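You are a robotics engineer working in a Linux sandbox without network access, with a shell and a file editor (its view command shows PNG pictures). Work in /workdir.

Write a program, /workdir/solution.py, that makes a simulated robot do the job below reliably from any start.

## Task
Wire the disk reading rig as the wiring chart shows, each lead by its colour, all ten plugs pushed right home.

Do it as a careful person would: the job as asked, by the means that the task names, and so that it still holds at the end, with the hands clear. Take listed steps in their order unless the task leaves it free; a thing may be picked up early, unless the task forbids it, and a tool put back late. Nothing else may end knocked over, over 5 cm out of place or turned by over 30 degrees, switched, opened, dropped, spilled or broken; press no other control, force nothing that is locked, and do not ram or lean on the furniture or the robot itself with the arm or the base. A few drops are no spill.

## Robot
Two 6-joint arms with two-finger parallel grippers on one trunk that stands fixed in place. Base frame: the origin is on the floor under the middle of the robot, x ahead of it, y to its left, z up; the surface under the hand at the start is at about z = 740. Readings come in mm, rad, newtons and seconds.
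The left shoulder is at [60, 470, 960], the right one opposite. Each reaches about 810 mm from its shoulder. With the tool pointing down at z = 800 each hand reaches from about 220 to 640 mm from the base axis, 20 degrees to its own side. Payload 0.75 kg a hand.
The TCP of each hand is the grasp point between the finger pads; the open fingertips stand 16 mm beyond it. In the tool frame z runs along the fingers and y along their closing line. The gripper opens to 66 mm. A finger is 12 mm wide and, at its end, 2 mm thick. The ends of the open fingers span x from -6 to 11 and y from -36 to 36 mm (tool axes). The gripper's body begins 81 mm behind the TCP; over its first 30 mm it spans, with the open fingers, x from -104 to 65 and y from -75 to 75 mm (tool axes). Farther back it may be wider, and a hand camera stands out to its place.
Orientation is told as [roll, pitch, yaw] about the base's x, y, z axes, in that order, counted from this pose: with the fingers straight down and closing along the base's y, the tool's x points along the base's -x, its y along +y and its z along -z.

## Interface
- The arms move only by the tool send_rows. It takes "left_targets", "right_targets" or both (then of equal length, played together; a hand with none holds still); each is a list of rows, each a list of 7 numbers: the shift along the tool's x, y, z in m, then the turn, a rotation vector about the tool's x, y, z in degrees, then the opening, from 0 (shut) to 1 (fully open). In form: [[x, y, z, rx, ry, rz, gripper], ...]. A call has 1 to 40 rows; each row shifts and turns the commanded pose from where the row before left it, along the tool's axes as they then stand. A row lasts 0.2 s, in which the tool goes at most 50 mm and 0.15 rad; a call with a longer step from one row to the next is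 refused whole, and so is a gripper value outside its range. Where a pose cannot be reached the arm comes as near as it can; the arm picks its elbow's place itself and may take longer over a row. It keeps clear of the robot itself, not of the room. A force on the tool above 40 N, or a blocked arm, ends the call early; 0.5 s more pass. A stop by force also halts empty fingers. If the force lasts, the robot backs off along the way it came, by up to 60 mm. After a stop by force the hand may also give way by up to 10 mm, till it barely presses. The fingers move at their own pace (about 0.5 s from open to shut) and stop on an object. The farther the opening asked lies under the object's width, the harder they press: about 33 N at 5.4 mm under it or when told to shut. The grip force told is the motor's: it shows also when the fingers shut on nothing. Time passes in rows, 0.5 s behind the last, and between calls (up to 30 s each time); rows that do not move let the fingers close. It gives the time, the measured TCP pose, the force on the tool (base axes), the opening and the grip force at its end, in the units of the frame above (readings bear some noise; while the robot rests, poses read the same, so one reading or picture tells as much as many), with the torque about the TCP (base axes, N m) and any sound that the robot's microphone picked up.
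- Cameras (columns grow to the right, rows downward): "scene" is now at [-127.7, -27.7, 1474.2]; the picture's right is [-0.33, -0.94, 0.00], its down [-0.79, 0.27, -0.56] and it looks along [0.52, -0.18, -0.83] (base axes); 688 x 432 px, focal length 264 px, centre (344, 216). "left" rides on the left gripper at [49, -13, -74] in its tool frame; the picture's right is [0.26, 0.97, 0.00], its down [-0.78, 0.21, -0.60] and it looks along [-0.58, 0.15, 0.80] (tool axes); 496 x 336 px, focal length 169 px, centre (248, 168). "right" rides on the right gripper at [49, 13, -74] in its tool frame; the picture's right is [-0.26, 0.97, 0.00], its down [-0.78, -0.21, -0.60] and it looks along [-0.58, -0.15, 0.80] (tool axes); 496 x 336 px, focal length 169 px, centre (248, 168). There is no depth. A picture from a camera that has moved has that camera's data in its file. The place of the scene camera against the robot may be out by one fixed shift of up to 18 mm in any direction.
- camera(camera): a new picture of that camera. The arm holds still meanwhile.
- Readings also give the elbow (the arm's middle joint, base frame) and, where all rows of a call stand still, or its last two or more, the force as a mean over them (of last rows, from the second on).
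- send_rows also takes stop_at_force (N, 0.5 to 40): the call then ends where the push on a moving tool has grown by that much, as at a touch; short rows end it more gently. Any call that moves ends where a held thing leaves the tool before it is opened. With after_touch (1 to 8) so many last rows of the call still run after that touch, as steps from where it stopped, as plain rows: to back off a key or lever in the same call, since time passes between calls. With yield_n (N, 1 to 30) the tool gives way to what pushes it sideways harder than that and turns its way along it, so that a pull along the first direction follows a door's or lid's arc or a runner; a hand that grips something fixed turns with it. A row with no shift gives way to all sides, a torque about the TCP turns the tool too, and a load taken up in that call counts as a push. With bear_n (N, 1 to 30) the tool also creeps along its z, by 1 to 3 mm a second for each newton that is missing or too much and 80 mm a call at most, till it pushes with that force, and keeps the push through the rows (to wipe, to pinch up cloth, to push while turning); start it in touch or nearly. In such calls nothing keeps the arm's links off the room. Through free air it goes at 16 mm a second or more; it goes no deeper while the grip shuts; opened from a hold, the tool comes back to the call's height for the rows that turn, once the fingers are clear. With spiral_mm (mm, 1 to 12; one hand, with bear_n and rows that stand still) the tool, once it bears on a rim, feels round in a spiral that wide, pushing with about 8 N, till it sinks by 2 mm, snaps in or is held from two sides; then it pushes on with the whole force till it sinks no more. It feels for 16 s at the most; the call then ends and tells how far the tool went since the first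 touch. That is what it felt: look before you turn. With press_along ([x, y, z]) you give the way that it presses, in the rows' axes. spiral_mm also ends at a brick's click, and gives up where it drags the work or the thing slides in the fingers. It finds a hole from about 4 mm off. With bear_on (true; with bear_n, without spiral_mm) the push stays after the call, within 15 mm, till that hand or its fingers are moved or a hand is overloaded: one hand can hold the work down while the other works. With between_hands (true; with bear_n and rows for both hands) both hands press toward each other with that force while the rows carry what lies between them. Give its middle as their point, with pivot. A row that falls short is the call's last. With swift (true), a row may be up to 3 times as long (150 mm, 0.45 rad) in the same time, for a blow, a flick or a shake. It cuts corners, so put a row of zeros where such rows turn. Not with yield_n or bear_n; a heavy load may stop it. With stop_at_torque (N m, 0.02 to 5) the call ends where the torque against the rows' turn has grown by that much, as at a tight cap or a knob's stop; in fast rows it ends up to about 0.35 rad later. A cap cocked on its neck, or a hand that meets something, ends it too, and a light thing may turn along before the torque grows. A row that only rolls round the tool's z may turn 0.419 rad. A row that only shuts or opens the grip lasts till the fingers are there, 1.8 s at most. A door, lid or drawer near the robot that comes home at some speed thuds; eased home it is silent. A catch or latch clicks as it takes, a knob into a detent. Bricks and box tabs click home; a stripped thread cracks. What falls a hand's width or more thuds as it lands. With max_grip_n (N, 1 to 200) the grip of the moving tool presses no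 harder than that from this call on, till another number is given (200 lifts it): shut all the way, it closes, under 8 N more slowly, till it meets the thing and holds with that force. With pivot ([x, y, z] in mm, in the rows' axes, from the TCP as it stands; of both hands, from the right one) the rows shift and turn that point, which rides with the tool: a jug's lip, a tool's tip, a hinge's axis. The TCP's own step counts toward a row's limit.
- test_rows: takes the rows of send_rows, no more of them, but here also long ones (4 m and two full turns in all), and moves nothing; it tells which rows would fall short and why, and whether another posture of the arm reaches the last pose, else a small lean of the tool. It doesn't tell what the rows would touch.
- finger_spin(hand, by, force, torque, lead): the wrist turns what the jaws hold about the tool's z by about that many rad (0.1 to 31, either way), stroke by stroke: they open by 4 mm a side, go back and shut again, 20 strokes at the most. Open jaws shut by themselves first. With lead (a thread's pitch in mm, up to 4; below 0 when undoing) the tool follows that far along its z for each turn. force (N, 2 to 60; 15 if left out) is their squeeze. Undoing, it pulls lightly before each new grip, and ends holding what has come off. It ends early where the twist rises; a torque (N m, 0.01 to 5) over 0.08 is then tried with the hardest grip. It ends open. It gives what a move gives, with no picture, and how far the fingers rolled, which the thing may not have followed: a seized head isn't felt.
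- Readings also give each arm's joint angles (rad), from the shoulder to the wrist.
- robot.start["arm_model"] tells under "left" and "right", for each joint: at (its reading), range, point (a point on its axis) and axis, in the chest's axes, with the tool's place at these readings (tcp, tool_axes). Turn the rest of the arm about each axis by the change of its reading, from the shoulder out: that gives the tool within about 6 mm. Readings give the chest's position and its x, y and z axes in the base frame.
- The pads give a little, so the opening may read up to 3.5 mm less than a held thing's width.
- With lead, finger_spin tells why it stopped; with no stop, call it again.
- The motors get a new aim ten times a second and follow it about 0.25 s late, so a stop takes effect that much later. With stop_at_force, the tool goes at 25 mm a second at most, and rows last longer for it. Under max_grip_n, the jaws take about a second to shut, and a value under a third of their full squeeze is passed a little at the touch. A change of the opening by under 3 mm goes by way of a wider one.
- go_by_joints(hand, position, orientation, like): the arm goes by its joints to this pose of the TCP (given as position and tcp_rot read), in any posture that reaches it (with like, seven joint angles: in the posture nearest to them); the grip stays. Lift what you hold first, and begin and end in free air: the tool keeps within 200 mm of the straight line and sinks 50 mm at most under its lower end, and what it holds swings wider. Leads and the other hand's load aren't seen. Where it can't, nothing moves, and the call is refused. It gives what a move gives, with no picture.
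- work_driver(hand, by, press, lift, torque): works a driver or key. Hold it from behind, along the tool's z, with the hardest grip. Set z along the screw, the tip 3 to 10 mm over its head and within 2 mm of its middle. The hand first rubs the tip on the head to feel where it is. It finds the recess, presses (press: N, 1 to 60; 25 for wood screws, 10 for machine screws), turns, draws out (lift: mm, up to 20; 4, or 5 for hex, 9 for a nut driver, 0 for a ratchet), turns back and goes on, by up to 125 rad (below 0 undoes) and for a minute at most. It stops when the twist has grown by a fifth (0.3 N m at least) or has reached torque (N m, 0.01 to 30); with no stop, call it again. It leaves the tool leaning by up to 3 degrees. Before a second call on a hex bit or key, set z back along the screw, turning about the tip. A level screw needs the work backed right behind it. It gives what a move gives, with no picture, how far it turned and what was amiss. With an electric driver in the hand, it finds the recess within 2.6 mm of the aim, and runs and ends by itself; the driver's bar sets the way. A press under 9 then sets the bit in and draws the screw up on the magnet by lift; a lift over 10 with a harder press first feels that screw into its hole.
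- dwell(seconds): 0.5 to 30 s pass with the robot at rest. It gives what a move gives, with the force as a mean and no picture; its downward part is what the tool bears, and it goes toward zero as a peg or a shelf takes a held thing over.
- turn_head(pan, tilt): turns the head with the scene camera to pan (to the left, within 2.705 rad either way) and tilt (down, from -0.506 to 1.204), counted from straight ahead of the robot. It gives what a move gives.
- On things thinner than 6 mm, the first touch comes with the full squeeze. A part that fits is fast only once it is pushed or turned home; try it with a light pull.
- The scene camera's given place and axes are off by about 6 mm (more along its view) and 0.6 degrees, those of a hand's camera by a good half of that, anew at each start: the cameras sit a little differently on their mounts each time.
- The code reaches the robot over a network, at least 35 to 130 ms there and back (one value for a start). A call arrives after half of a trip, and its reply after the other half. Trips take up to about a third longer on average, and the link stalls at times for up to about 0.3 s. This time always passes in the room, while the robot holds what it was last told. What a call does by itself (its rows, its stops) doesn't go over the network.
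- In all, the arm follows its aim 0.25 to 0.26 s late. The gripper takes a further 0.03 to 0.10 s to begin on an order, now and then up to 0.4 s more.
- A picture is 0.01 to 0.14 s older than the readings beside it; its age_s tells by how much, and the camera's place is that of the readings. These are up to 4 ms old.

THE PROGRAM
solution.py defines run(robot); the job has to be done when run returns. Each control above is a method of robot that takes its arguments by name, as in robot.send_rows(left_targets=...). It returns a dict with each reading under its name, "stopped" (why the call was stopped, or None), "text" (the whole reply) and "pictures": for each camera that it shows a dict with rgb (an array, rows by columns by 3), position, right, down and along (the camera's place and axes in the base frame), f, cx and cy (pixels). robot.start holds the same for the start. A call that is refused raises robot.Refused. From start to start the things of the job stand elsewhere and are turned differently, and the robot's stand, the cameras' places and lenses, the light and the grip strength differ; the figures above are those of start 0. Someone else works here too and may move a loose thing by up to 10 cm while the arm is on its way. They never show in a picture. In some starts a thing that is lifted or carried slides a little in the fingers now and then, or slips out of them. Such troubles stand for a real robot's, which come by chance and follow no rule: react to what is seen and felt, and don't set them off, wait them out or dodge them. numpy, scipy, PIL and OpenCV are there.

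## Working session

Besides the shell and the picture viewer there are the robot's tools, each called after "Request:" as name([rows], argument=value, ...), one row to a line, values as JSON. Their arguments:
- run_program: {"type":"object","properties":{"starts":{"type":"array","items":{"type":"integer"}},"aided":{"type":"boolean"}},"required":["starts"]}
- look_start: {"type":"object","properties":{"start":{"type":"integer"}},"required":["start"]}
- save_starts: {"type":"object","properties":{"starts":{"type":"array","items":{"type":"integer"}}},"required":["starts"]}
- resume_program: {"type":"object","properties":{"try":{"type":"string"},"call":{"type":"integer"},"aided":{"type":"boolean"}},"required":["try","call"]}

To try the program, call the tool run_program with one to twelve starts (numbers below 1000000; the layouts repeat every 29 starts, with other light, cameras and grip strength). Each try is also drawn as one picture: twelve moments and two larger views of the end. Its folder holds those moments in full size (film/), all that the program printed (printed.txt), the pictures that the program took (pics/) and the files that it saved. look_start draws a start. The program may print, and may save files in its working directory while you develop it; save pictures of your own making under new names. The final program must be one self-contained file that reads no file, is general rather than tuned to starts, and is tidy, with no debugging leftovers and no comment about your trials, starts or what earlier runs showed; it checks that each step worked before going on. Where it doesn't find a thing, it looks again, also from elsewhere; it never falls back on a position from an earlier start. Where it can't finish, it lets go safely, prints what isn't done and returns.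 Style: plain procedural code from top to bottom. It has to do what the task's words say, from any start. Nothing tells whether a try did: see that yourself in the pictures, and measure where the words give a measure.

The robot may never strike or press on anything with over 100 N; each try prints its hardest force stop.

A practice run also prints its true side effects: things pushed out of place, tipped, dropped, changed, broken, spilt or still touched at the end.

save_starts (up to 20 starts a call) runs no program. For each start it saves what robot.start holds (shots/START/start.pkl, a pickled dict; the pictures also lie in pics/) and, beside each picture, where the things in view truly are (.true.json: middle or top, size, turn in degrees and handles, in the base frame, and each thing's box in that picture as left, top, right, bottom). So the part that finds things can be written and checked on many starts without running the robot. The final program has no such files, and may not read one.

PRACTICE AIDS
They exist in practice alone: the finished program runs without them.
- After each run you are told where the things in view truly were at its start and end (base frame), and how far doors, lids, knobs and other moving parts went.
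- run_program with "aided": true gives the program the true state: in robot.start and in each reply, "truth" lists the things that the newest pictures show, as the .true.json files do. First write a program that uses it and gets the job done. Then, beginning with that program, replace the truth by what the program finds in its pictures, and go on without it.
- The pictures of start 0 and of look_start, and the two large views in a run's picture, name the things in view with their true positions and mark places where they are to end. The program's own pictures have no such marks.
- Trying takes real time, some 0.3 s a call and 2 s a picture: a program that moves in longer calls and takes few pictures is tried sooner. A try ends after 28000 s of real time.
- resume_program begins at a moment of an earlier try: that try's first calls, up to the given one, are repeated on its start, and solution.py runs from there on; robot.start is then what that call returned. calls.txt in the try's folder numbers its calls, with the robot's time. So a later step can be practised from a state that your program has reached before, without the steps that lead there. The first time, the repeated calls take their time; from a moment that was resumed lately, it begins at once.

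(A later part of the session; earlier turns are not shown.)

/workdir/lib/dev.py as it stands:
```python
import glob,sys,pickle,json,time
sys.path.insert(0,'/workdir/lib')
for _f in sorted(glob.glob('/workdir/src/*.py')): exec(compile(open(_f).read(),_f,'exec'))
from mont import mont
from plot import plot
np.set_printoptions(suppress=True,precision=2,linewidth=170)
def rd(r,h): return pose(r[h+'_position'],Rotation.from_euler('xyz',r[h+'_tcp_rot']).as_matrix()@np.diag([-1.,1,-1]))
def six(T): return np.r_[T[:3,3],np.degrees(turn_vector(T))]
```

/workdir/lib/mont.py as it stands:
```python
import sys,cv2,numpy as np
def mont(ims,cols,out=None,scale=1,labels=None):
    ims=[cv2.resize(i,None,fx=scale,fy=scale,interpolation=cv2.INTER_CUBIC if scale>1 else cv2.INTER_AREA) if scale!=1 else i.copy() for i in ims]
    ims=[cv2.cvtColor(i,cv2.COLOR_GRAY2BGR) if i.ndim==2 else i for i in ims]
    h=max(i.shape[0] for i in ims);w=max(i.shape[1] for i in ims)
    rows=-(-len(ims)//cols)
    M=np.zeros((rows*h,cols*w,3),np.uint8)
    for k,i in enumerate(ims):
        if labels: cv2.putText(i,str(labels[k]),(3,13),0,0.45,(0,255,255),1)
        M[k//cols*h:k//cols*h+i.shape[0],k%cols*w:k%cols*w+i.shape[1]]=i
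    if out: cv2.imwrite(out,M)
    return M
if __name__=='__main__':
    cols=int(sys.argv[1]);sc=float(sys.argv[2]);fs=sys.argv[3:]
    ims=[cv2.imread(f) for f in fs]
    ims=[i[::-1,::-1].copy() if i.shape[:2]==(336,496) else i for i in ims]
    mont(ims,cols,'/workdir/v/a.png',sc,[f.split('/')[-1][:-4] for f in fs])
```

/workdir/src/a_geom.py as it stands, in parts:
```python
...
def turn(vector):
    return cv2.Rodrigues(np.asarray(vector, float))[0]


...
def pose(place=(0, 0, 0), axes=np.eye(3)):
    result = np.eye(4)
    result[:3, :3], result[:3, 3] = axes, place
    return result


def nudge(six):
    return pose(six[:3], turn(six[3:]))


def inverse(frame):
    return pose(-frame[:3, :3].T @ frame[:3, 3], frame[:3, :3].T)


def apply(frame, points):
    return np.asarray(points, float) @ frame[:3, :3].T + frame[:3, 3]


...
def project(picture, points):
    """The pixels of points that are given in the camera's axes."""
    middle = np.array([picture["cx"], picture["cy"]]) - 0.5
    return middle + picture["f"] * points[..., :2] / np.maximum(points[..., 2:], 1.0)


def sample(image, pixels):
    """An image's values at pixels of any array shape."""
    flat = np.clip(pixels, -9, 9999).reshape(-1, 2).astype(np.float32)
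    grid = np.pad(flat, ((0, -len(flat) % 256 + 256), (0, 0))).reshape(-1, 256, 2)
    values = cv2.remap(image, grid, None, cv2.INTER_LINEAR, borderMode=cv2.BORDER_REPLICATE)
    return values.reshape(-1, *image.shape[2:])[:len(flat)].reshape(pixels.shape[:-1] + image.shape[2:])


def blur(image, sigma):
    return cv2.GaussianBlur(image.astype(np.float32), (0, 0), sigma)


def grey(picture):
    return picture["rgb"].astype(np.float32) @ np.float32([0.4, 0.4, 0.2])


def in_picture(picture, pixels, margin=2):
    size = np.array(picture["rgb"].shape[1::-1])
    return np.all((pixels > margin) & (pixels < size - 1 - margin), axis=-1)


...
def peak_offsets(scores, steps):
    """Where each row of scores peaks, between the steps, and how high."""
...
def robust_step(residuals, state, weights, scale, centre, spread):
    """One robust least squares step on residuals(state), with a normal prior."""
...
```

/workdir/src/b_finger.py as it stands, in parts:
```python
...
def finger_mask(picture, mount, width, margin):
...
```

View /workdir/v/a.png

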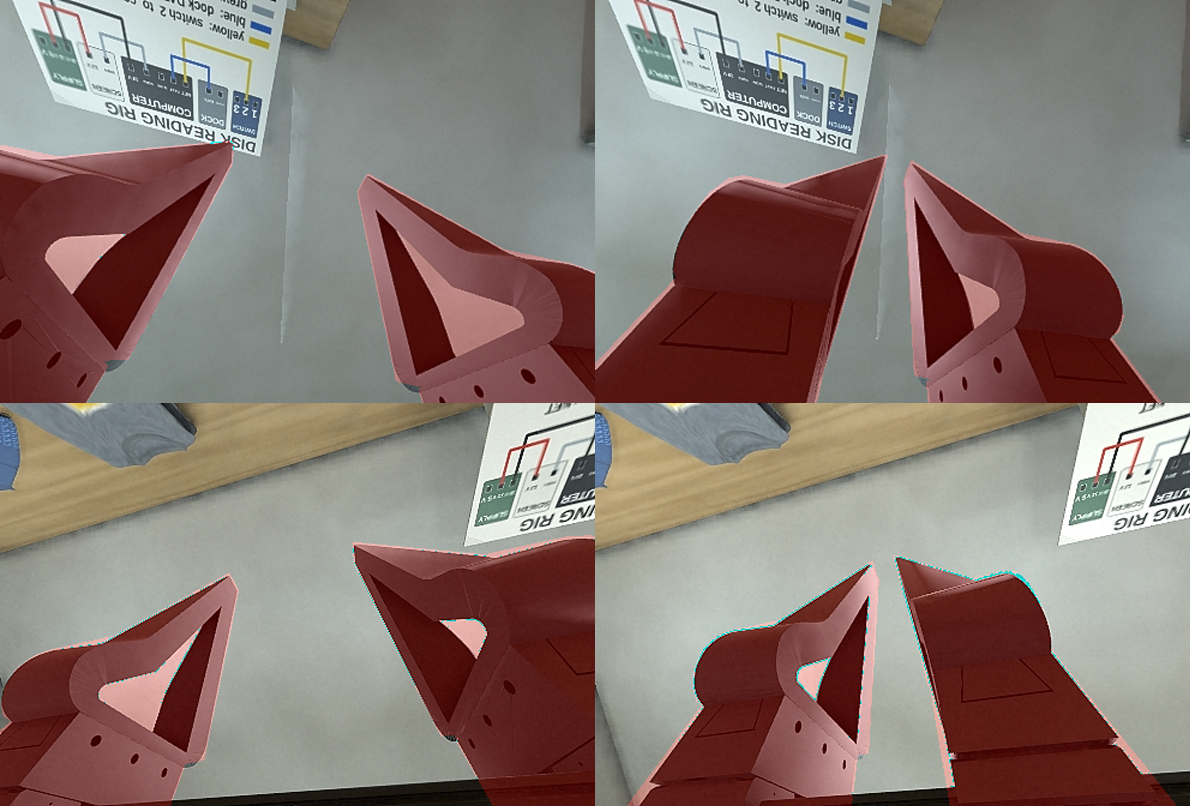

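```bash
cd /workdir; cat > t.py <<'E'
exec(open('lib/dev.py').read())
from scipy.optimize import least_squares
from scipy.sparse import lil_matrix
o,st,log,pics=pickle.load(open('runs/003_start13/log.pkl','rb'));M=pickle.load(open('mount13.pkl','rb'))
V=[(p[1],p[2],rd(p[3],p[1])) for p in pics if p[0]=='rig']
S=3.
ys,zs=np.meshgrid(np.arange(400,-420,-1/S),np.arange(85,-25,-1/S))
G=np.stack([0*ys,ys,zs],-1)+o
sift=cv2.SIFT_create(contrastThreshold=.015);K=[];ims=[]
for h,p,T in V:
    C=T@M[h];d=apply(inverse(C),G);uv=project(p,d)
    ok=in_picture(p,uv)&(sample(finger_mask(p,M[h],66,3),uv)==0)&(abs(G[...,1]-C[1,3])<1.5*(o[0]-C[0,3]))
    im=cv2.remap(grey(p),uv.astype('f4'),None,cv2.INTER_CUBIC).clip(0,255).astype('u1')
    k,de=sift.detectAndCompute(im,cv2.erode(ok.astype('u1'),np.ones((7,7))))
    q=np.array([a.pt for a in k]);s=np.array([a.size for a in k]);g=(s<22)&(s>3)
    K.append((q[g],de[g],sample(uv.astype('f4'),q[g])));ims.append(im*ok)
P=[]
for i in range(len(V)):
  for j in range(i):
    m=cv2.BFMatcher().knnMatch(K[i][1],K[j][1],2)
    m=np.array([(a.queryIdx,a.trainIdx) for a,b in m if a.distance<.8*b.distance]).reshape(-1,2).astype(int)
    m=m[np.linalg.norm(K[i][0][m[:,0]]-K[j][0][m[:,1]],axis=1)<35*S]
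    if len(m)<12: continue
    H,inl=cv2.findHomography(K[i][0][m[:,0]],K[j][0][m[:,1]],cv2.RANSAC,3.)
    if inl.sum()<12: continue
    for a,b in m[inl[:,0]>0]: P.append((i,j,*K[i][2][a],*K[j][2][b]))
P=np.array(P);print(len(P),np.bincount(P[:,:2].astype(int).ravel()))
I,J=P[:,0].astype(int),P[:,1].astype(int)
n=len(V)
def cams(x): return np.array([pose(x[6*i:6*i+3])@T@pose(axes=turn(x[6*i+3:6*i+6]/100))@M[h] for i,(h,p,T) in enumerate(V)])
def bp(C,uv,f,k):
    r=(uv-[247.5,167.5])/(169.4*(1+f[:,None]/100));r=r*(1+k[:,None]/100*(r*r).sum(1,keepdims=True))
    d=np.einsum('nij,nj->ni',C[:,:3,:3],np.c_[r,np.ones(len(r))]);t=(o[0]-C[:,0,3])/d[:,0]
    return C[:,:3,3]+d*t[:,None],t
HH=np.array([h=='right' for h,_,_ in V]).astype(int)
def res(x):
    C=cams(x);e=x[6*n:]
    a,ta=bp(C[I],P[:,2:4],e[HH[I]],e[2+HH[I]]);b,tb=bp(C[J],P[:,4:6],e[HH[J]],e[2+HH[J]])
    X=x[:6*n].reshape(-1,6);pr=[]
    for k in(0,1): pr+=[((X[HH==k]-X[HH==k].mean(0))*[.1,.1,.1,.1,.1,.1]).ravel(),X[HH==k].mean(0)*.02]
    return np.r_[((a-b)[:,1:]*(340/(ta+tb))[:,None]).ravel(),np.concatenate(pr),e*.1]
x=np.zeros(6*n+4)
for it in range(10):
    r=res(x);Jm=np.array([(res(x+d)-r)/1e-4 for d in 1e-4*np.eye(len(x))]).T
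    w=np.ones(len(r));sc=max(.4,30*.4**it);w[:2*len(P)]=1/(1+(r[:2*len(P)]/sc)**2)
    x-=np.linalg.solve(Jm.T*w@Jm,Jm.T*w@r)
print(np.median(abs(res(x))),x[6*n:])
X=x[:6*n].reshape(-1,6)*[1,1,1,.573,.573,.573];print(np.c_[X[:18],X[18:]])
C=cams(x);pickle.dump(C,open('cams13.pkl','wb'))
S=4.5;ys,zs=np.meshgrid(np.arange(380,-400,-1/S),np.arange(80,-15,-1/S));G=np.stack([0*ys,ys,zs],-1)+o
A=0;W=1e-9
for (h,p,T),c in zip(V,C):
    d=apply(inverse(c),G);uv=project(p,d)
    ok=in_picture(p,uv)&(sample(finger_mask(p,M[h],66,3),uv)==0)
    w=(ok*(100/np.linalg.norm(d,axis=-1))**4)[...,None]
    A=A+w*cv2.remap(p['rgb'],uv.astype('f4'),None,cv2.INTER_CUBIC);W=W+w
im=(A/W).astype('u1')[...,::-1].copy()
for y in range(380,-400,-10): cv2.line(im,(int((380-y)*S),0),(int((380-y)*S),8),(0,255,255));y%20 or cv2.putText(im,str(y),(int((380-y)*S)-10,20),0,.4,(0,255,255))
for z in range(-10,80,10):
  for xx in(0,1755): cv2.putText(im,'-'+str(z),(xx,int((80-z)*S)+4),0,.4,(0,255,255))
cv2.imwrite('v/a.png',np.vstack([im[:,:1755],im[:,1755:3510]]))
E
time python3 t.py
```

```text
17110 [ 495  547  602  953 1009 1267 1394 1591 1809  932  702  610  487  357  178  405 1094  292 1041 1588 1359 1598 1421 1780 1513 1872 1189  394  449  654 1030  394  410
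  884 1364  556]
0.12656312804442776 [ 1.87  2.93 -0.    0.  ]
[[-6.04 -7.2  -2.89  1.3   1.86 -0.06  9.7   9.05 -3.61  0.25 -0.23 -0.88]
 [-6.63 -8.48 -2.46  1.63  1.63 -0.16  9.36  8.5  -3.2   0.28 -0.12 -0.69]
 [-6.92 -8.45 -2.56  1.79  1.37 -0.21  9.57  8.24 -2.82  0.25  0.1  -0.76]
 [-7.09 -9.46 -2.2   2.19  0.89 -0.25  9.1   7.26 -2.36  0.28  0.15 -0.7 ]
 [-6.75 -9.32 -2.17  2.28  0.49 -0.3   8.8   7.   -1.75  0.24  0.23 -0.75]
 [-6.62 -9.11 -1.5   2.36  0.19 -0.4   8.42  6.8  -1.54  0.3   0.48 -0.67]
 [-6.28 -8.89 -1.18  2.42 -0.2  -0.46  7.84  6.37 -0.98  0.25  0.58 -0.72]
 [-5.96 -8.28 -0.86  2.32 -0.69 -0.58  7.74  5.48 -0.72  0.19  0.86 -0.79]
 [-5.97 -6.89 -0.14  2.32 -1.11 -0.7   7.7   5.78 -0.12  0.09  1.18 -0.77]
 [-1.23 -3.8   2.48  1.02 -2.4  -0.85  5.88  7.3   1.89 -0.54  1.11 -1.13]
 [-1.47 -3.99  3.17  0.93 -2.19 -0.3   6.14  6.33  1.82 -0.92  1.55 -1.46]
 [-0.64 -5.83  3.82  1.22 -1.79 -0.45  5.79  7.72  0.95 -0.6   0.85 -1.18]
 [-0.51 -5.29  4.62  1.02 -1.77 -0.13  6.23  7.14 -0.31 -0.69  0.83 -1.22]
 [ 0.44 -6.56  4.95  1.29 -1.93 -0.18  6.2   8.33 -0.83 -0.45  0.96 -1.02]
 [ 1.6  -5.84  5.95  0.92 -2.02  0.03  6.27  7.76 -1.8  -0.47  0.46 -0.98]
 [ 2.59 -7.17  6.22  1.12 -1.83 -0.03  6.71  9.38 -2.15 -0.47  0.87 -1.13]
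 [-7.29 -9.81 -0.88  2.34  0.1  -0.51  6.68  6.75  0.53  0.14  1.01 -0.82]
 [-8.32 -7.13  1.61  2.15 -0.03 -0.1   5.88  6.31  1.   -0.16  0.35 -0.8 ]]
real	0m43.563s
user	0m45.465s
sys	0m4.366s
```

View /workdir/v/a.png

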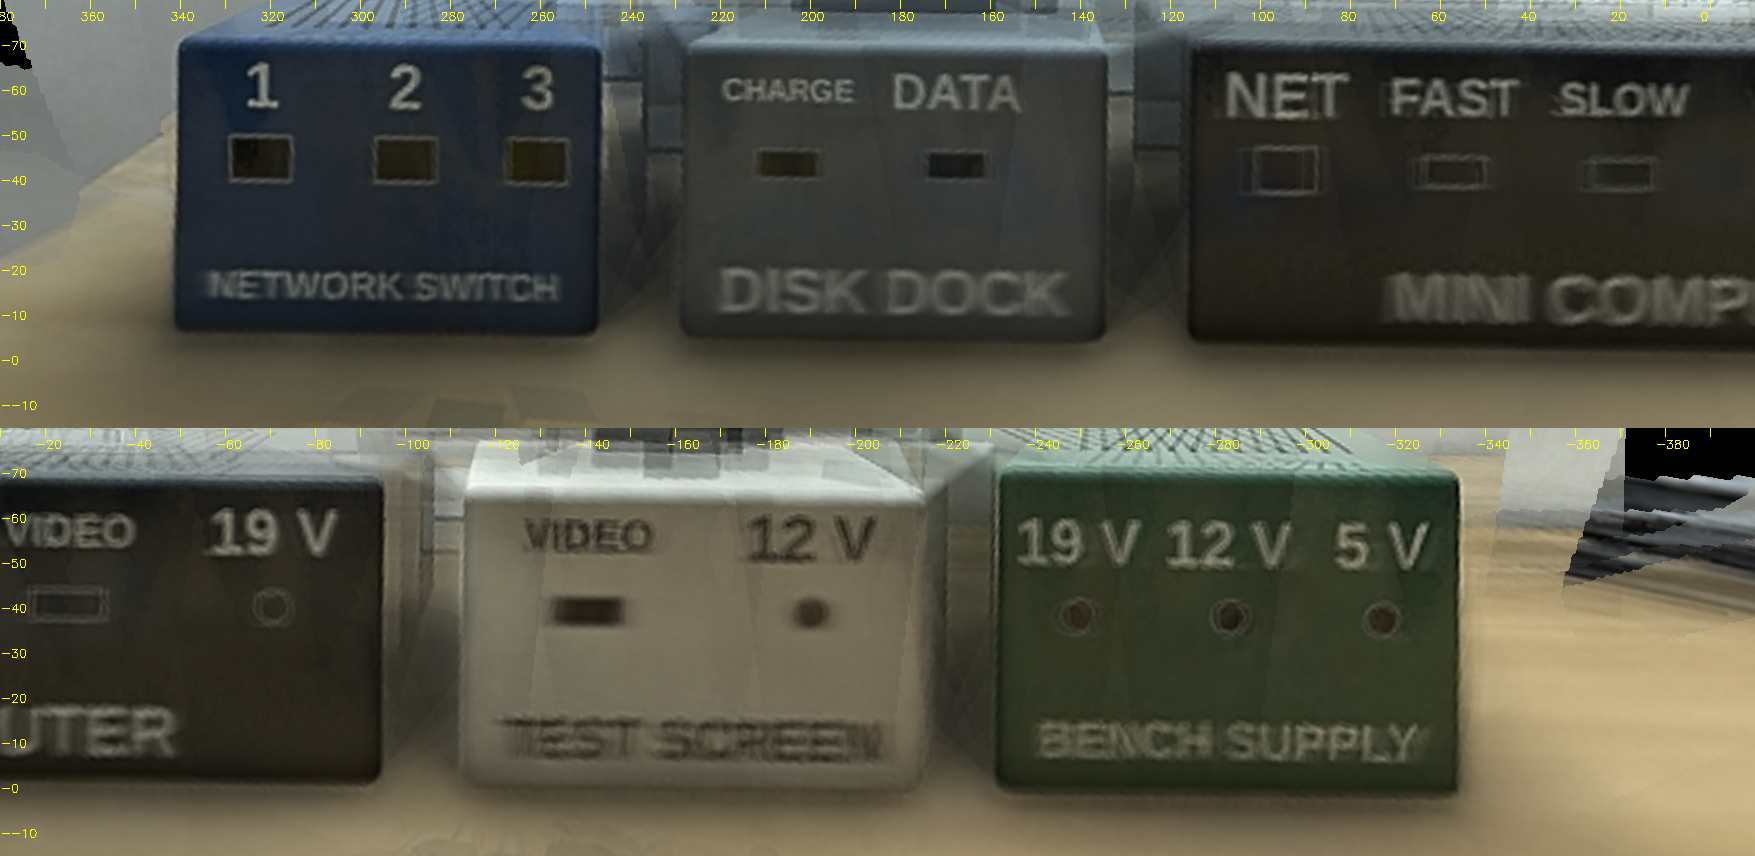

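```bash
cd /workdir; cat > lib/font0.py <<'E'
LETTERS = {  # advance and pen strokes (x y x y ...) in hundredths of the type size
    "A": (72.2, "10 6 36 63 62 6, 20 23 52 23"),
    "B": (72.2, "42 35 57 30 61 20 57 10 44 6 14 6 14 63 44 63 54 60 57 52 54 41 42 35 14 35"),
    "C": (72.2, "62 52 53 62 39 64 22 60 12 46 11 34 13 20 23 8 39 5 54 8 63 19"),
    "D": (72.2, "14 6 14 63 36 63 52 58 60 46 62 35 59 20 51 9 37 6 14 6"),
    "E": (66.7, "56 63 14 63 14 6 57 6, 14 35 52 35"),
    "F": (61.1, "52 63 14 63 14 6, 14 31 50 31"),
    "G": (77.8, "63 53 54 62 40 64 22 60 12 46 11 34 13 20 23 8 40 5 55 8 65 14 65 31 45 31"),
    "H": (72.2, "14 6 14 63, 58 6 58 63, 14 35 58 35"),
    "I": (27.8, "14 6 14 63"),
    "K": (72.2, "14 6 14 63, 56 63 16 27, 35 38 59 6"),
    "L": (61.1, "14 63 14 6 53 6"),
    "M": (83.3, "13 6 13 63 19 63 42 8 64 63 70 63 70 6"),
    "N": (72.2, "13 6 13 63 17 63 55 6 59 6 59 63"),
    "O": (77.8, "39 64 22 60 12 46 11 34 13 20 23 8 39 5 55 8 65 20 67 34 66 46 56 60 39 64"),
    "P": (66.7, "14 6 14 63 40 63 52 59 56 47 52 35 40 30 14 30"),
    "R": (72.2, "14 6 14 63 44 63 56 59 60 48 56 37 44 32 14 32, 43 30 59 6"),
    "S": (66.7, "53 55 46 63 33 64 18 62 12 51 18 41 33 36 50 31 56 20 50 8 33 5 17 7 10 15"),
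    "T": (61.1, "7 63 54 63, 30.5 63 30.5 6"),
    "U": (72.2, "13 63 13 24 19 9 35 5 52 9 59 24 59 63"),
    "V": (66.7, "9 63 33 6 58 63"),
    "W": (94.4, "8 63 26 6 47 62 68 6 86 63"),
    "Y": (66.7, "11 63 33 32 56 63, 33 32 33 6"),
    "1": (55.6, "11 54 30 63 30 5, 11 5 47 5"),
    "2": (55.6, "11 54 17 62 28 64 40 61 44 50 38 38 18 21 10 6 46 6"),
    "3": (55.6, "11 55 17 62 28 64 40 61 43 51 38 39 25 35 40 31 45 19 40 8 28 4 15 7 10 15"),
    "5": (55.6, "45 63 15 63 12 36 22 39 31 40 42 35 46 23 41 9 28 4 16 7 11 14"),
    "9": (55.6, "45 45 38 31 26 29 14 33 10 46 15 60 27 64 40 59 45 45 45 30 40 10 27 4 17 6 12 13"),
    " ": (27.8, ""),
}
KERNING = {"AT": 7.4, "TA": 7.4, "FA": 5.5, "LY": 9.2}


def text_strokes(text):
    """The pen strokes of a line of bold sans type of size 1, about its middle."""
    strokes, at = [], 0.0
    for k, letter in enumerate(text):
        advance, pen = LETTERS[letter]
        strokes += [np.array(s.split(), float).reshape(-1, 2) + [at, 0] for s in pen.split(",") if s]
        at += advance - KERNING.get(text[k:k + 2], 0)
    return [(s - [at / 2, 34.5]) / 100 for s in strokes]
E
cat > ba.py <<'E'
exec(open('lib/dev.py').read())
exec(open('lib/font0.py').read())
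import os
o,st,log,pics=pickle.load(open('runs/003_start13/log.pkl','rb'));M=pickle.load(open('mount13.pkl','rb'))
V=[(p[1],p[2],rd(p[3],p[1])) for p in pics if p[0]=='rig'];del pics,log
C=pickle.load(open('cams13.pkl','rb'))
# rig frame: origin on the table under the computer's middle
RG=pose(o+[0,10.5,3],turn([.0115,0,0]));C=np.array([inverse(RG)@c for c in C])
def X(px,row): return 380-(px+1755*row)/4.5-10.5
W=[('1',246,279,0,0,14.5),('2',389,422,0,0,14.5),('3',520,554,0,0,14.5),('NETWORK SWITCH',206,560,0,0,0),('CHARGE',721,856,0,1,0),('DATA',891,1022,0,1,0),('DISK DOCK',718,1068,0,1,0),
('NET',1223,1349,0,2,0),('FAST',1388,1520,0,2,0),('SLOW',1558,1690,0,2,0),('VIDEO',5,137,1,2,0),('19 V',207,339,1,2,0),('MINI COMPUTER',1386,1755+178,0,2,0),
('VIDEO',523,655,1,3,0),('12 V',746,878,1,3,0),('TEST SCREEN',500,885,1,3,0),('19 V',1013,1142,1,4,0),('12 V',1163,1292,1,4,0),('5 V',1334,1430,1,4,0),('BENCH SUPPLY',1036,1420,1,4,0)]
items=[]
for t,a,b,row,dev,sz in W:
    adv=sum(LETTERS[l][0]-KERNING.get(t[k:k+2],0) for k,l in enumerate(t))/100
    items.append(dict(t=t,dev=dev,p=np.array([X((a+b)/2,row),10. if len(t)>6 else 54.5,sz or (b-a)/4.5/adv,0.])))
for px,row,dev,w,h in[(260,0,0,13,9.5),(405,0,0,13,9.5),(537,0,0,13,9.5),(788,0,1,13.5,6),(957,0,1,13.5,6),(1286,0,2,13,9.5),(1454,0,2,13.5,6),(1622,0,2,13.5,6),(68,1,2,15.5,6),(272,1,2,7,0),(588,1,3,15.5,6),(811,1,3,7,0),(1077,1,4,7,0),(1230,1,4,7,0),(1382,1,4,7,0)]:
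    items.append(dict(t='#' if h else 'o',dev=dev,p=np.array([X(px,row),38.,w,h])))
PAINT=[(50,100,28),(62,95,30),(36,105,30),(120,65,30),(50,100,30)]
S=3.
def segd(P,a,b):
    d=b-a;t=np.clip((P-a)@d/(d@d),0,1);return np.linalg.norm(P-a-t[...,None]*d,axis=-1)
def basis(it,p,P,soft=.45):
    Q=(P-p[:2])*[-1,1]
    from scipy.special import ndtr
    if it['t']=='#': d=np.max(abs(Q)-p[2:4]/2,-1)
    elif it['t']=='o': d=np.linalg.norm(Q,axis=-1)-p[2]/2
    else:
        d=np.min([segd(Q,a*p[2],b*p[2]) for s in text_strokes(it['t']) for a,b in zip(s,s[1:])],0)-.065*p[2]
        return [blur(np.clip(.5-d*S,0,1),soft*S)]
    return [ndtr(-d/soft),ndtr((.6-d)/soft)-ndtr(-d/soft)]
def grid(it,m=0):
    p=it['p'];w=p[2]/2+4 if it['t'] in'#o' else max(s[:,0].max() for s in text_strokes(it['t']))*p[2]+2.5
    nx=int(w*S)+m;ny=int(7.3*S)+m
    return np.stack(np.meshgrid(p[0]-np.arange(-nx,nx+1)/S,p[1]-np.arange(-ny,ny+1)/S),-1)
HH=[int(h=='right') for h,_,_ in V];lens=np.zeros((2,4));dev=np.zeros((5,2))
DY=[284,171,0,-175,-293]
def P3(P,d,dev): return np.concatenate([(dev[d,0]+dev[d,1]*(P[...,0]-np.array(DY)[d])/100)[...,None],P],-1)
def prj(c,L,P):
    d=apply(inverse(c),P);r=d[...,:2]/np.maximum(d[...,2:],1)
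    return np.array([247.5,167.5])+L[2:]+169.4*(1+L[0]/100)*r*(1+L[1]/100*np.minimum((r*r).sum(-1,keepdims=True),4))
GR=[grey(p) for h,p,T in V];MK=[finger_mask(p,M[h],66,3) for h,p,T in V]
def rect(i,it,G):
    P=P3(G,it['dev'],dev);uv=prj(C[i],lens[HH[i]],P).astype('f4')
    ok=in_picture(V[i][1],uv)&(sample(MK[i],uv)==0)
    a,b=uv.shape[0]//2,uv.shape[1]//2
    sc=np.linalg.svd(np.array([uv[a,b+1]-uv[a,b],uv[a+1,b]-uv[a,b]])*S)[1][-1]
    return cv2.remap(GR[i],uv,None,cv2.INTER_CUBIC),ok,sc
bp=lambda a:blur(a,1)-blur(a,8)
from scipy.optimize import least_squares
for rnd in range(7):
    m=[14,9,5,4,3,3,3][rnd];obs=[];pts=[]
    for it in items:
        G=grid(it,m);R=[rect(i,it,G) for i in range(len(V))]
        if rnd<2:
            b=basis(it,it['p'],G);pa=PAINT[it['dev']]
            T=(pa[1]-pa[0])*b[0] if len(b)==1 else (pa[2]-pa[0])*b[0]+(85-pa[0])*b[1]
        else:
            T=sum(a*k*s**4 for a,k,s in R)/(sum(k*s**4 for a,k,s in R)+1e-9)
        T=bp(T);w=G.shape[1]-2*m;n=1 if it['t'] in'#o' else max(1,round(w/S/14))
        for k in range(n):
            a,b=m+k*w//n,m+(k+1)*w//n;c=G[m:-m,a:b].mean((0,1));pts.append((c,it['dev']))
            for i,(im,ok,sc) in enumerate(R):
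                if sc<.6 or not ok[m:-m,a:b].all(): continue
                r=cv2.matchTemplate(bp(im)[:,a-m:b+m],T[m:-m,a:b],cv2.TM_CCOEFF_NORMED)
                y,x=np.unravel_index(r.argmax(),r.shape)
                if r[y,x]<.7: continue
                st_=np.arange(-m,m+1.);d=np.array([peak_offsets(r[y][None],st_)[0][0],peak_offsets(r[:,x][None],st_)[0][0]])
                obs.append((i,len(pts)-1,*prj(C[i],lens[HH[i]],P3(c-d/S,it['dev'],dev))))
    obs=np.array(obs);I=obs[:,0].astype(int);K=obs[:,1].astype(int);P0=np.array([p[0] for p in pts]);D=np.array([p[1] for p in pts]);n=len(V)
    def res(x):
        P=P3(P0+x[6*n+18:].reshape(-1,2),D,x[6*n+8:6*n+18].reshape(5,2));L=x[6*n:6*n+8].reshape(2,4);r=np.zeros((len(obs),2))
        for i in range(n): s=I==i;r[s]=prj(C[i]@nudge(x[6*i:6*i+6]),L[HH[i]],P[K[s]])-obs[s,2:]
        return r.ravel()
    x=np.r_[np.zeros(6*n),lens.ravel(),dev.ravel(),np.zeros(P0.size)]
    sp=np.r_[np.tile([20,20,20,.2,.2,.2],n),[3,3,3,3]*2,[3,3,3,3,1e-3,1e-3,3,3,3,3],np.full(P0.size,1.)]
    for k in range(2): x=robust_step(res,x,1.,[1.5,.6,.3,.3,.3,.3,.3][rnd],0,sp)
    C=np.array([C[i]@nudge(x[6*i:6*i+6]) for i in range(n)]);lens=x[6*n:6*n+8].reshape(2,4);dev=x[6*n+8:6*n+18].reshape(5,2)
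    print(rnd,len(obs),np.median(abs(res(x))).round(3),lens.ravel(),dev.ravel(),np.bincount(I).min(),flush=True)
ims=[]
for it in items:
  for rep in range(2):
    G=grid(it);R=[rect(i,it,G) for i in range(len(V))];T=sum(a*k*s**4 for a,k,s in R)/(sum(k*s**4 for a,k,s in R)+1e-9)
    def f(p,full=False):
        B=np.stack(basis(it,p,G)+[np.ones_like(T),G[...,0]-it['p'][0],G[...,1]-it['p'][1]],-1).reshape(T.size,-1);c=np.linalg.lstsq(B,T.ravel())[0]
        return (B@c,c) if full else B@c-T.ravel()
    s=least_squares(f,it['p'],jac=lambda p:np.array([(f(p+d)-f(p-d))/.04 for d in .02*np.eye(4)]).T);it['p']=s.x
  mo,c=f(s.x,True);print(it['t'],it['dev'],s.x,c[:-2].round(),np.std(s.fun).round(1))
  ims.append(np.vstack([T,mo.reshape(T.shape)]))
pickle.dump((C,lens,dev,items),open('ba13.pkl','wb'))
im=(np.hstack(ims)*1.7).clip(0,255).astype('u1');w=im.shape[1]//4
cv2.imwrite('v/a.png',cv2.resize(np.vstack([im[:,k*w:k*w+w] for k in range(4)]),None,fx=1.7,fy=1.7))
E
time python3 ba.py
```

```text
0 580 1.339 [ 1.16 -0.06 -0.63  2.    1.03 -0.17 -1.46  0.64] [ 0.68  0.57  0.16  0.31 -0.   -0.   -0.64  0.2  -0.33 -0.64] 5
1 609 0.588 [ 0.36 -0.02 -0.74  2.27  0.39 -0.06 -0.67  0.62] [ 0.33  0.48  0.04  0.06 -0.   -0.   -0.22  0.2  -0.22 -0.31] 5
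2 608 1.179 [ 0.   -0.   -0.05  0.65  0.27 -0.03  0.96 -0.05] [ 0.42  0.33  0.16  0.14 -0.   -0.   -0.08  0.18 -0.27  0.06] 5
3 609 0.127 [-0.03  0.01  0.08  0.36  0.27 -0.02  1.15 -0.09] [ 0.42  0.26  0.19  0.17 -0.   -0.   -0.06  0.19 -0.29  0.14] 5
4 609 0.067 [-0.03  0.02  0.12  0.27  0.31 -0.01  1.16 -0.04] [ 0.39  0.21  0.19  0.15 -0.   -0.   -0.06  0.19 -0.3   0.14] 5
5 609 0.049 [-0.02  0.02  0.13  0.23  0.33 -0.01  1.15 -0.  ] [ 0.34  0.17  0.18  0.13 -0.   -0.   -0.06  0.2  -0.3   0.13] 5
6 609 0.049 [-0.01  0.02  0.14  0.2   0.34 -0.01  1.15  0.04] [ 0.29  0.14  0.16  0.11 -0.   -0.   -0.07  0.2  -0.31  0.12] 5
1 0 [311.6   54.28  14.03   0.  ] [108.  31.] 11.5
2 0 [280.01  54.08  13.84   0.  ] [103.  34.] 10.9
3 0 [250.21  54.15  13.67   0.  ] [88. 32.] 10.5
NETWORK SWITCH 0 [284.04  10.43   8.27   0.  ] [93. 31.] 6.5
CHARGE 1 [194.87  54.12   6.71   0.  ] [90. 53.] 9.2
DATA 1 [157.32  54.07  11.01   0.  ] [79. 54.] 9.3
DISK DOCK 1 [171.24  10.3   13.85   0.  ] [74. 48.] 6.4
NET 2 [84.07 54.08 13.98  0.  ] [114.  30.] 13.7
FAST 2 [46.43 54.06 11.38  0.  ] [128.  29.] 14.9
SLOW 2 [ 8.92 53.95  9.61  0.  ] [123.  26.] 12.6
VIDEO 2 [-35.61  53.93   9.34   0.  ] [128.  26.] 12.6
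19 V 2 [-81.32  53.99  13.54   0.  ] [115.  32.] 13.1
MINI COMPUTER 2 [ 0.08 10.51 14.84  0.  ] [102.  29.] 11.1
VIDEO 3 [-151.53   53.82    9.33    0.  ] [-100.  117.] 10.9
12 V 3 [-200.9    53.67   13.67    0.  ] [-91. 115.] 10.8
TEST SCREEN 3 [-175.21   10.14   12.08    0.  ] [-94. 112.] 12.3
19 V 4 [-259.98   53.75   13.54    0.  ] [96. 43.] 14.3
12 V 4 [-293.36   53.64   13.69    0.  ] [100.  43.] 14.0
5 V 4 [-326.64   53.75   13.67    0.  ] [104.  44.] 13.3
BENCH SUPPLY 4 [-293.57   11.28   10.84    0.  ] [103.  41.] 11.4
# 0 [311.75  38.11  12.81   9.03] [-18.  76.  38.] 4.1
# 0 [279.98  38.1   12.89   9.07] [-12.  69.  39.] 4.0
# 0 [250.27  38.07  12.85   9.06] [-12.  65.  40.] 3.7
# 1 [194.69  38.02  13.09   5.63] [-32.  36.  61.] 2.8
# 1 [157.07  37.98  13.08   5.62] [-34.  37.  61.] 2.9
# 2 [84.04 37.95 12.79  9.09] [ -4. 101.  36.] 6.1
# 2 [46.39 37.91 13.07  5.58] [-7. 92. 38.] 5.5
# 2 [ 8.8  37.86 12.98  5.56] [-9. 85. 39.] 5.0
# 2 [-35.73  37.84  15.11   5.59] [-7. 92. 40.] 6.1
o 2 [-81.33  37.8    6.4    0.  ] [-9. 97. 41.] 5.4
# 3 [-151.66   37.75   15.73    6.35] [-92.  25. 125.] 3.6
o 3 [-201.08   37.74    7.06    0.  ] [-86.  14. 120.] 2.7
o 4 [-260.18   37.73    6.41    0.  ] [-19.  66.  51.] 4.2
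o 4 [-293.63   37.68    6.36    0.  ] [-25.  73.  49.] 4.9
o 4 [-327.09   37.72    6.37    0.  ] [-22.  71.  53.] 4.3
real	1m22.560s
user	1m32.848s
sys	0m0.281s
```

View /workdir/v/a.png

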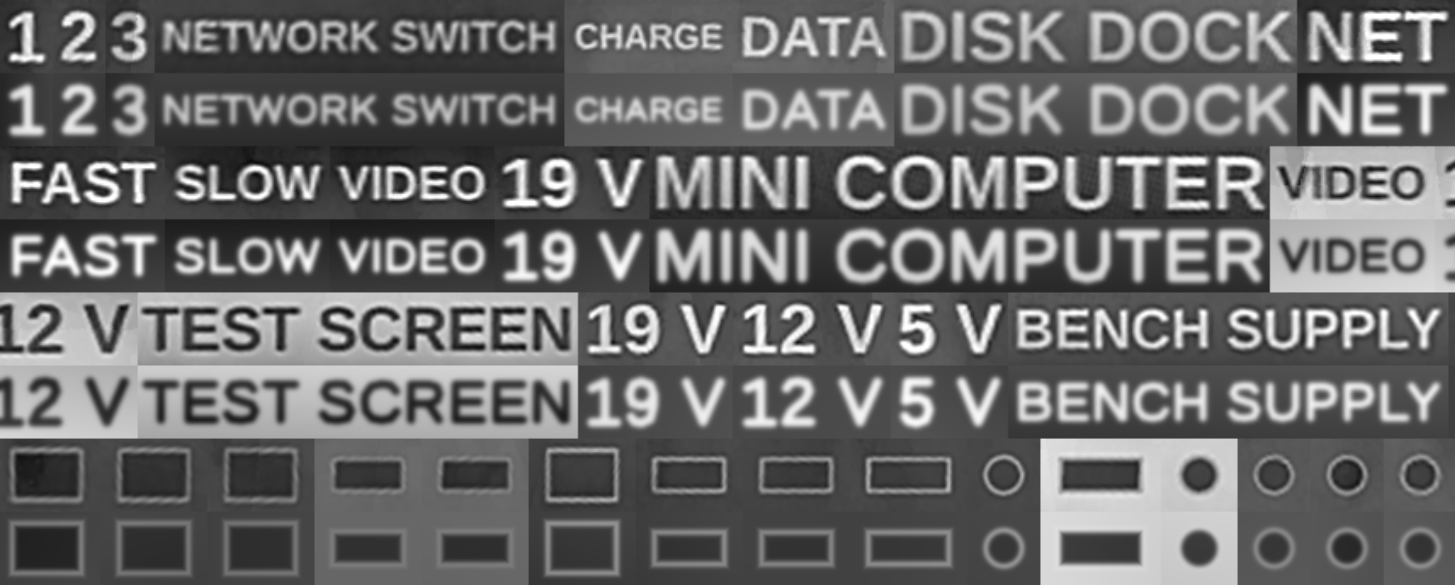

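```bash
cd /workdir; sed -i 's/\[3,3,3,3\]\*2,\[3,3,3,3,1e-3,1e-3,3,3,3,3\]/[1e-3]*18/' ba.py; python3 ba.py | tail -36 | cut -c1-60 | paste - - ; cat > t.py <<'E'
exec(open('lib/dev.py').read())
o,st,log,pics=pickle.load(open('runs/003_start13/log.pkl','rb'))
V=[p for p in pics if p[0]=='rig']
ims=[]
for i,(x,y) in [(2,(125,240)),(2,(220,280)),(14,(180,265)),(4,(130,280)),(12,(180,275)),(12,(300,280)),(16,(370,280)),(34,(170,280)),(30,(130,260)),(30,(255,255)),(32,(400,280)),(32,(90,280)),(9,(200,280)),(8,(90,280)),(27,(200,280))]:
    im=V[i][2]['rgb'][::-1,::-1,::-1];ims.append(im[y-56:y+56,x-75:x+75])
mont(ims,4,'v/a.png',3)
E
python3 t.py
```

```text
6 608 0.027 [ 0.  0.  0.  0.  0.  0.  0. -0.] [-0.  0.  0. -	1 0 [311.66  54.28  14.04   0.  ] [108.  31.] 11.5
2 0 [280.06  54.08  13.83   0.  ] [104.  34.] 10.9	3 0 [250.25  54.15  13.67   0.  ] [88. 32.] 10.5
NETWORK SWITCH 0 [284.11  10.41   8.27   0.  ] [93. 31.] 6.5	CHARGE 1 [194.89  54.11   6.71   0.  ] [90. 53.] 9.2
DATA 1 [157.32  54.05  11.01   0.  ] [79. 54.] 9.3	DISK DOCK 1 [171.25  10.29  13.86   0.  ] [74. 48.] 6.4
NET 2 [84.06 54.07 13.99  0.  ] [114.  30.] 13.7	FAST 2 [46.39 54.05 11.39  0.  ] [128.  29.] 14.9
SLOW 2 [ 8.87 53.94  9.61  0.  ] [123.  26.] 12.6	VIDEO 2 [-35.68  53.93   9.33   0.  ] [129.  26.] 12.6
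19 V 2 [-81.34  54.    13.53   0.  ] [115.  32.] 13.1	MINI COMPUTER 2 [ 0.04 10.51 14.84  0.  ] [102.  29.] 11.1
VIDEO 3 [-151.51   53.84    9.31    0.  ] [-101.  117.] 11.0	12 V 3 [-200.83   53.69   13.66    0.  ] [-91. 115.] 10.9
TEST SCREEN 3 [-175.11   10.18   12.08    0.  ] [-95. 112.] 	19 V 4 [-259.97   53.76   13.56    0.  ] [96. 43.] 14.3
12 V 4 [-293.39   53.65   13.71    0.  ] [100.  43.] 14.0	5 V 4 [-326.69   53.76   13.68    0.  ] [104.  44.] 13.3
BENCH SUPPLY 4 [-293.51   11.25   10.85    0.  ] [103.  41.]	# 0 [311.82  38.11  12.82   9.03] [-18.  77.  38.] 4.1
# 0 [280.04  38.1   12.89   9.07] [-12.  69.  39.] 4.0	# 0 [250.31  38.07  12.85   9.06] [-12.  65.  40.] 3.7
# 1 [194.71  38.01  13.09   5.63] [-32.  36.  61.] 2.8	# 1 [157.08  37.97  13.09   5.62] [-34.  37.  61.] 2.9
# 2 [84.03 37.92 12.8   9.09] [ -4. 101.  36.] 6.1	# 2 [46.35 37.9  13.08  5.59] [-7. 92. 38.] 5.5
# 2 [ 8.75 37.86 12.98  5.56] [-9. 85. 39.] 5.0	# 2 [-35.78  37.85  15.09   5.58] [-7. 92. 40.] 6.2
o 2 [-81.34  37.82   6.39   0.  ] [-9. 96. 41.] 5.4	# 3 [-151.6    37.79   15.73    6.34] [-92.  25. 125.] 3.6
o 3 [-200.99   37.76    7.06    0.  ] [-86.  14. 120.] 2.7	o 4 [-260.13   37.73    6.42    0.  ] [-19.  66.  51.] 4.2
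o 4 [-293.62   37.68    6.37    0.  ] [-25.  73.  49.] 4.9	o 4 [-327.11   37.71    6.37    0.  ] [-22.  72.  53.] 4.3
```

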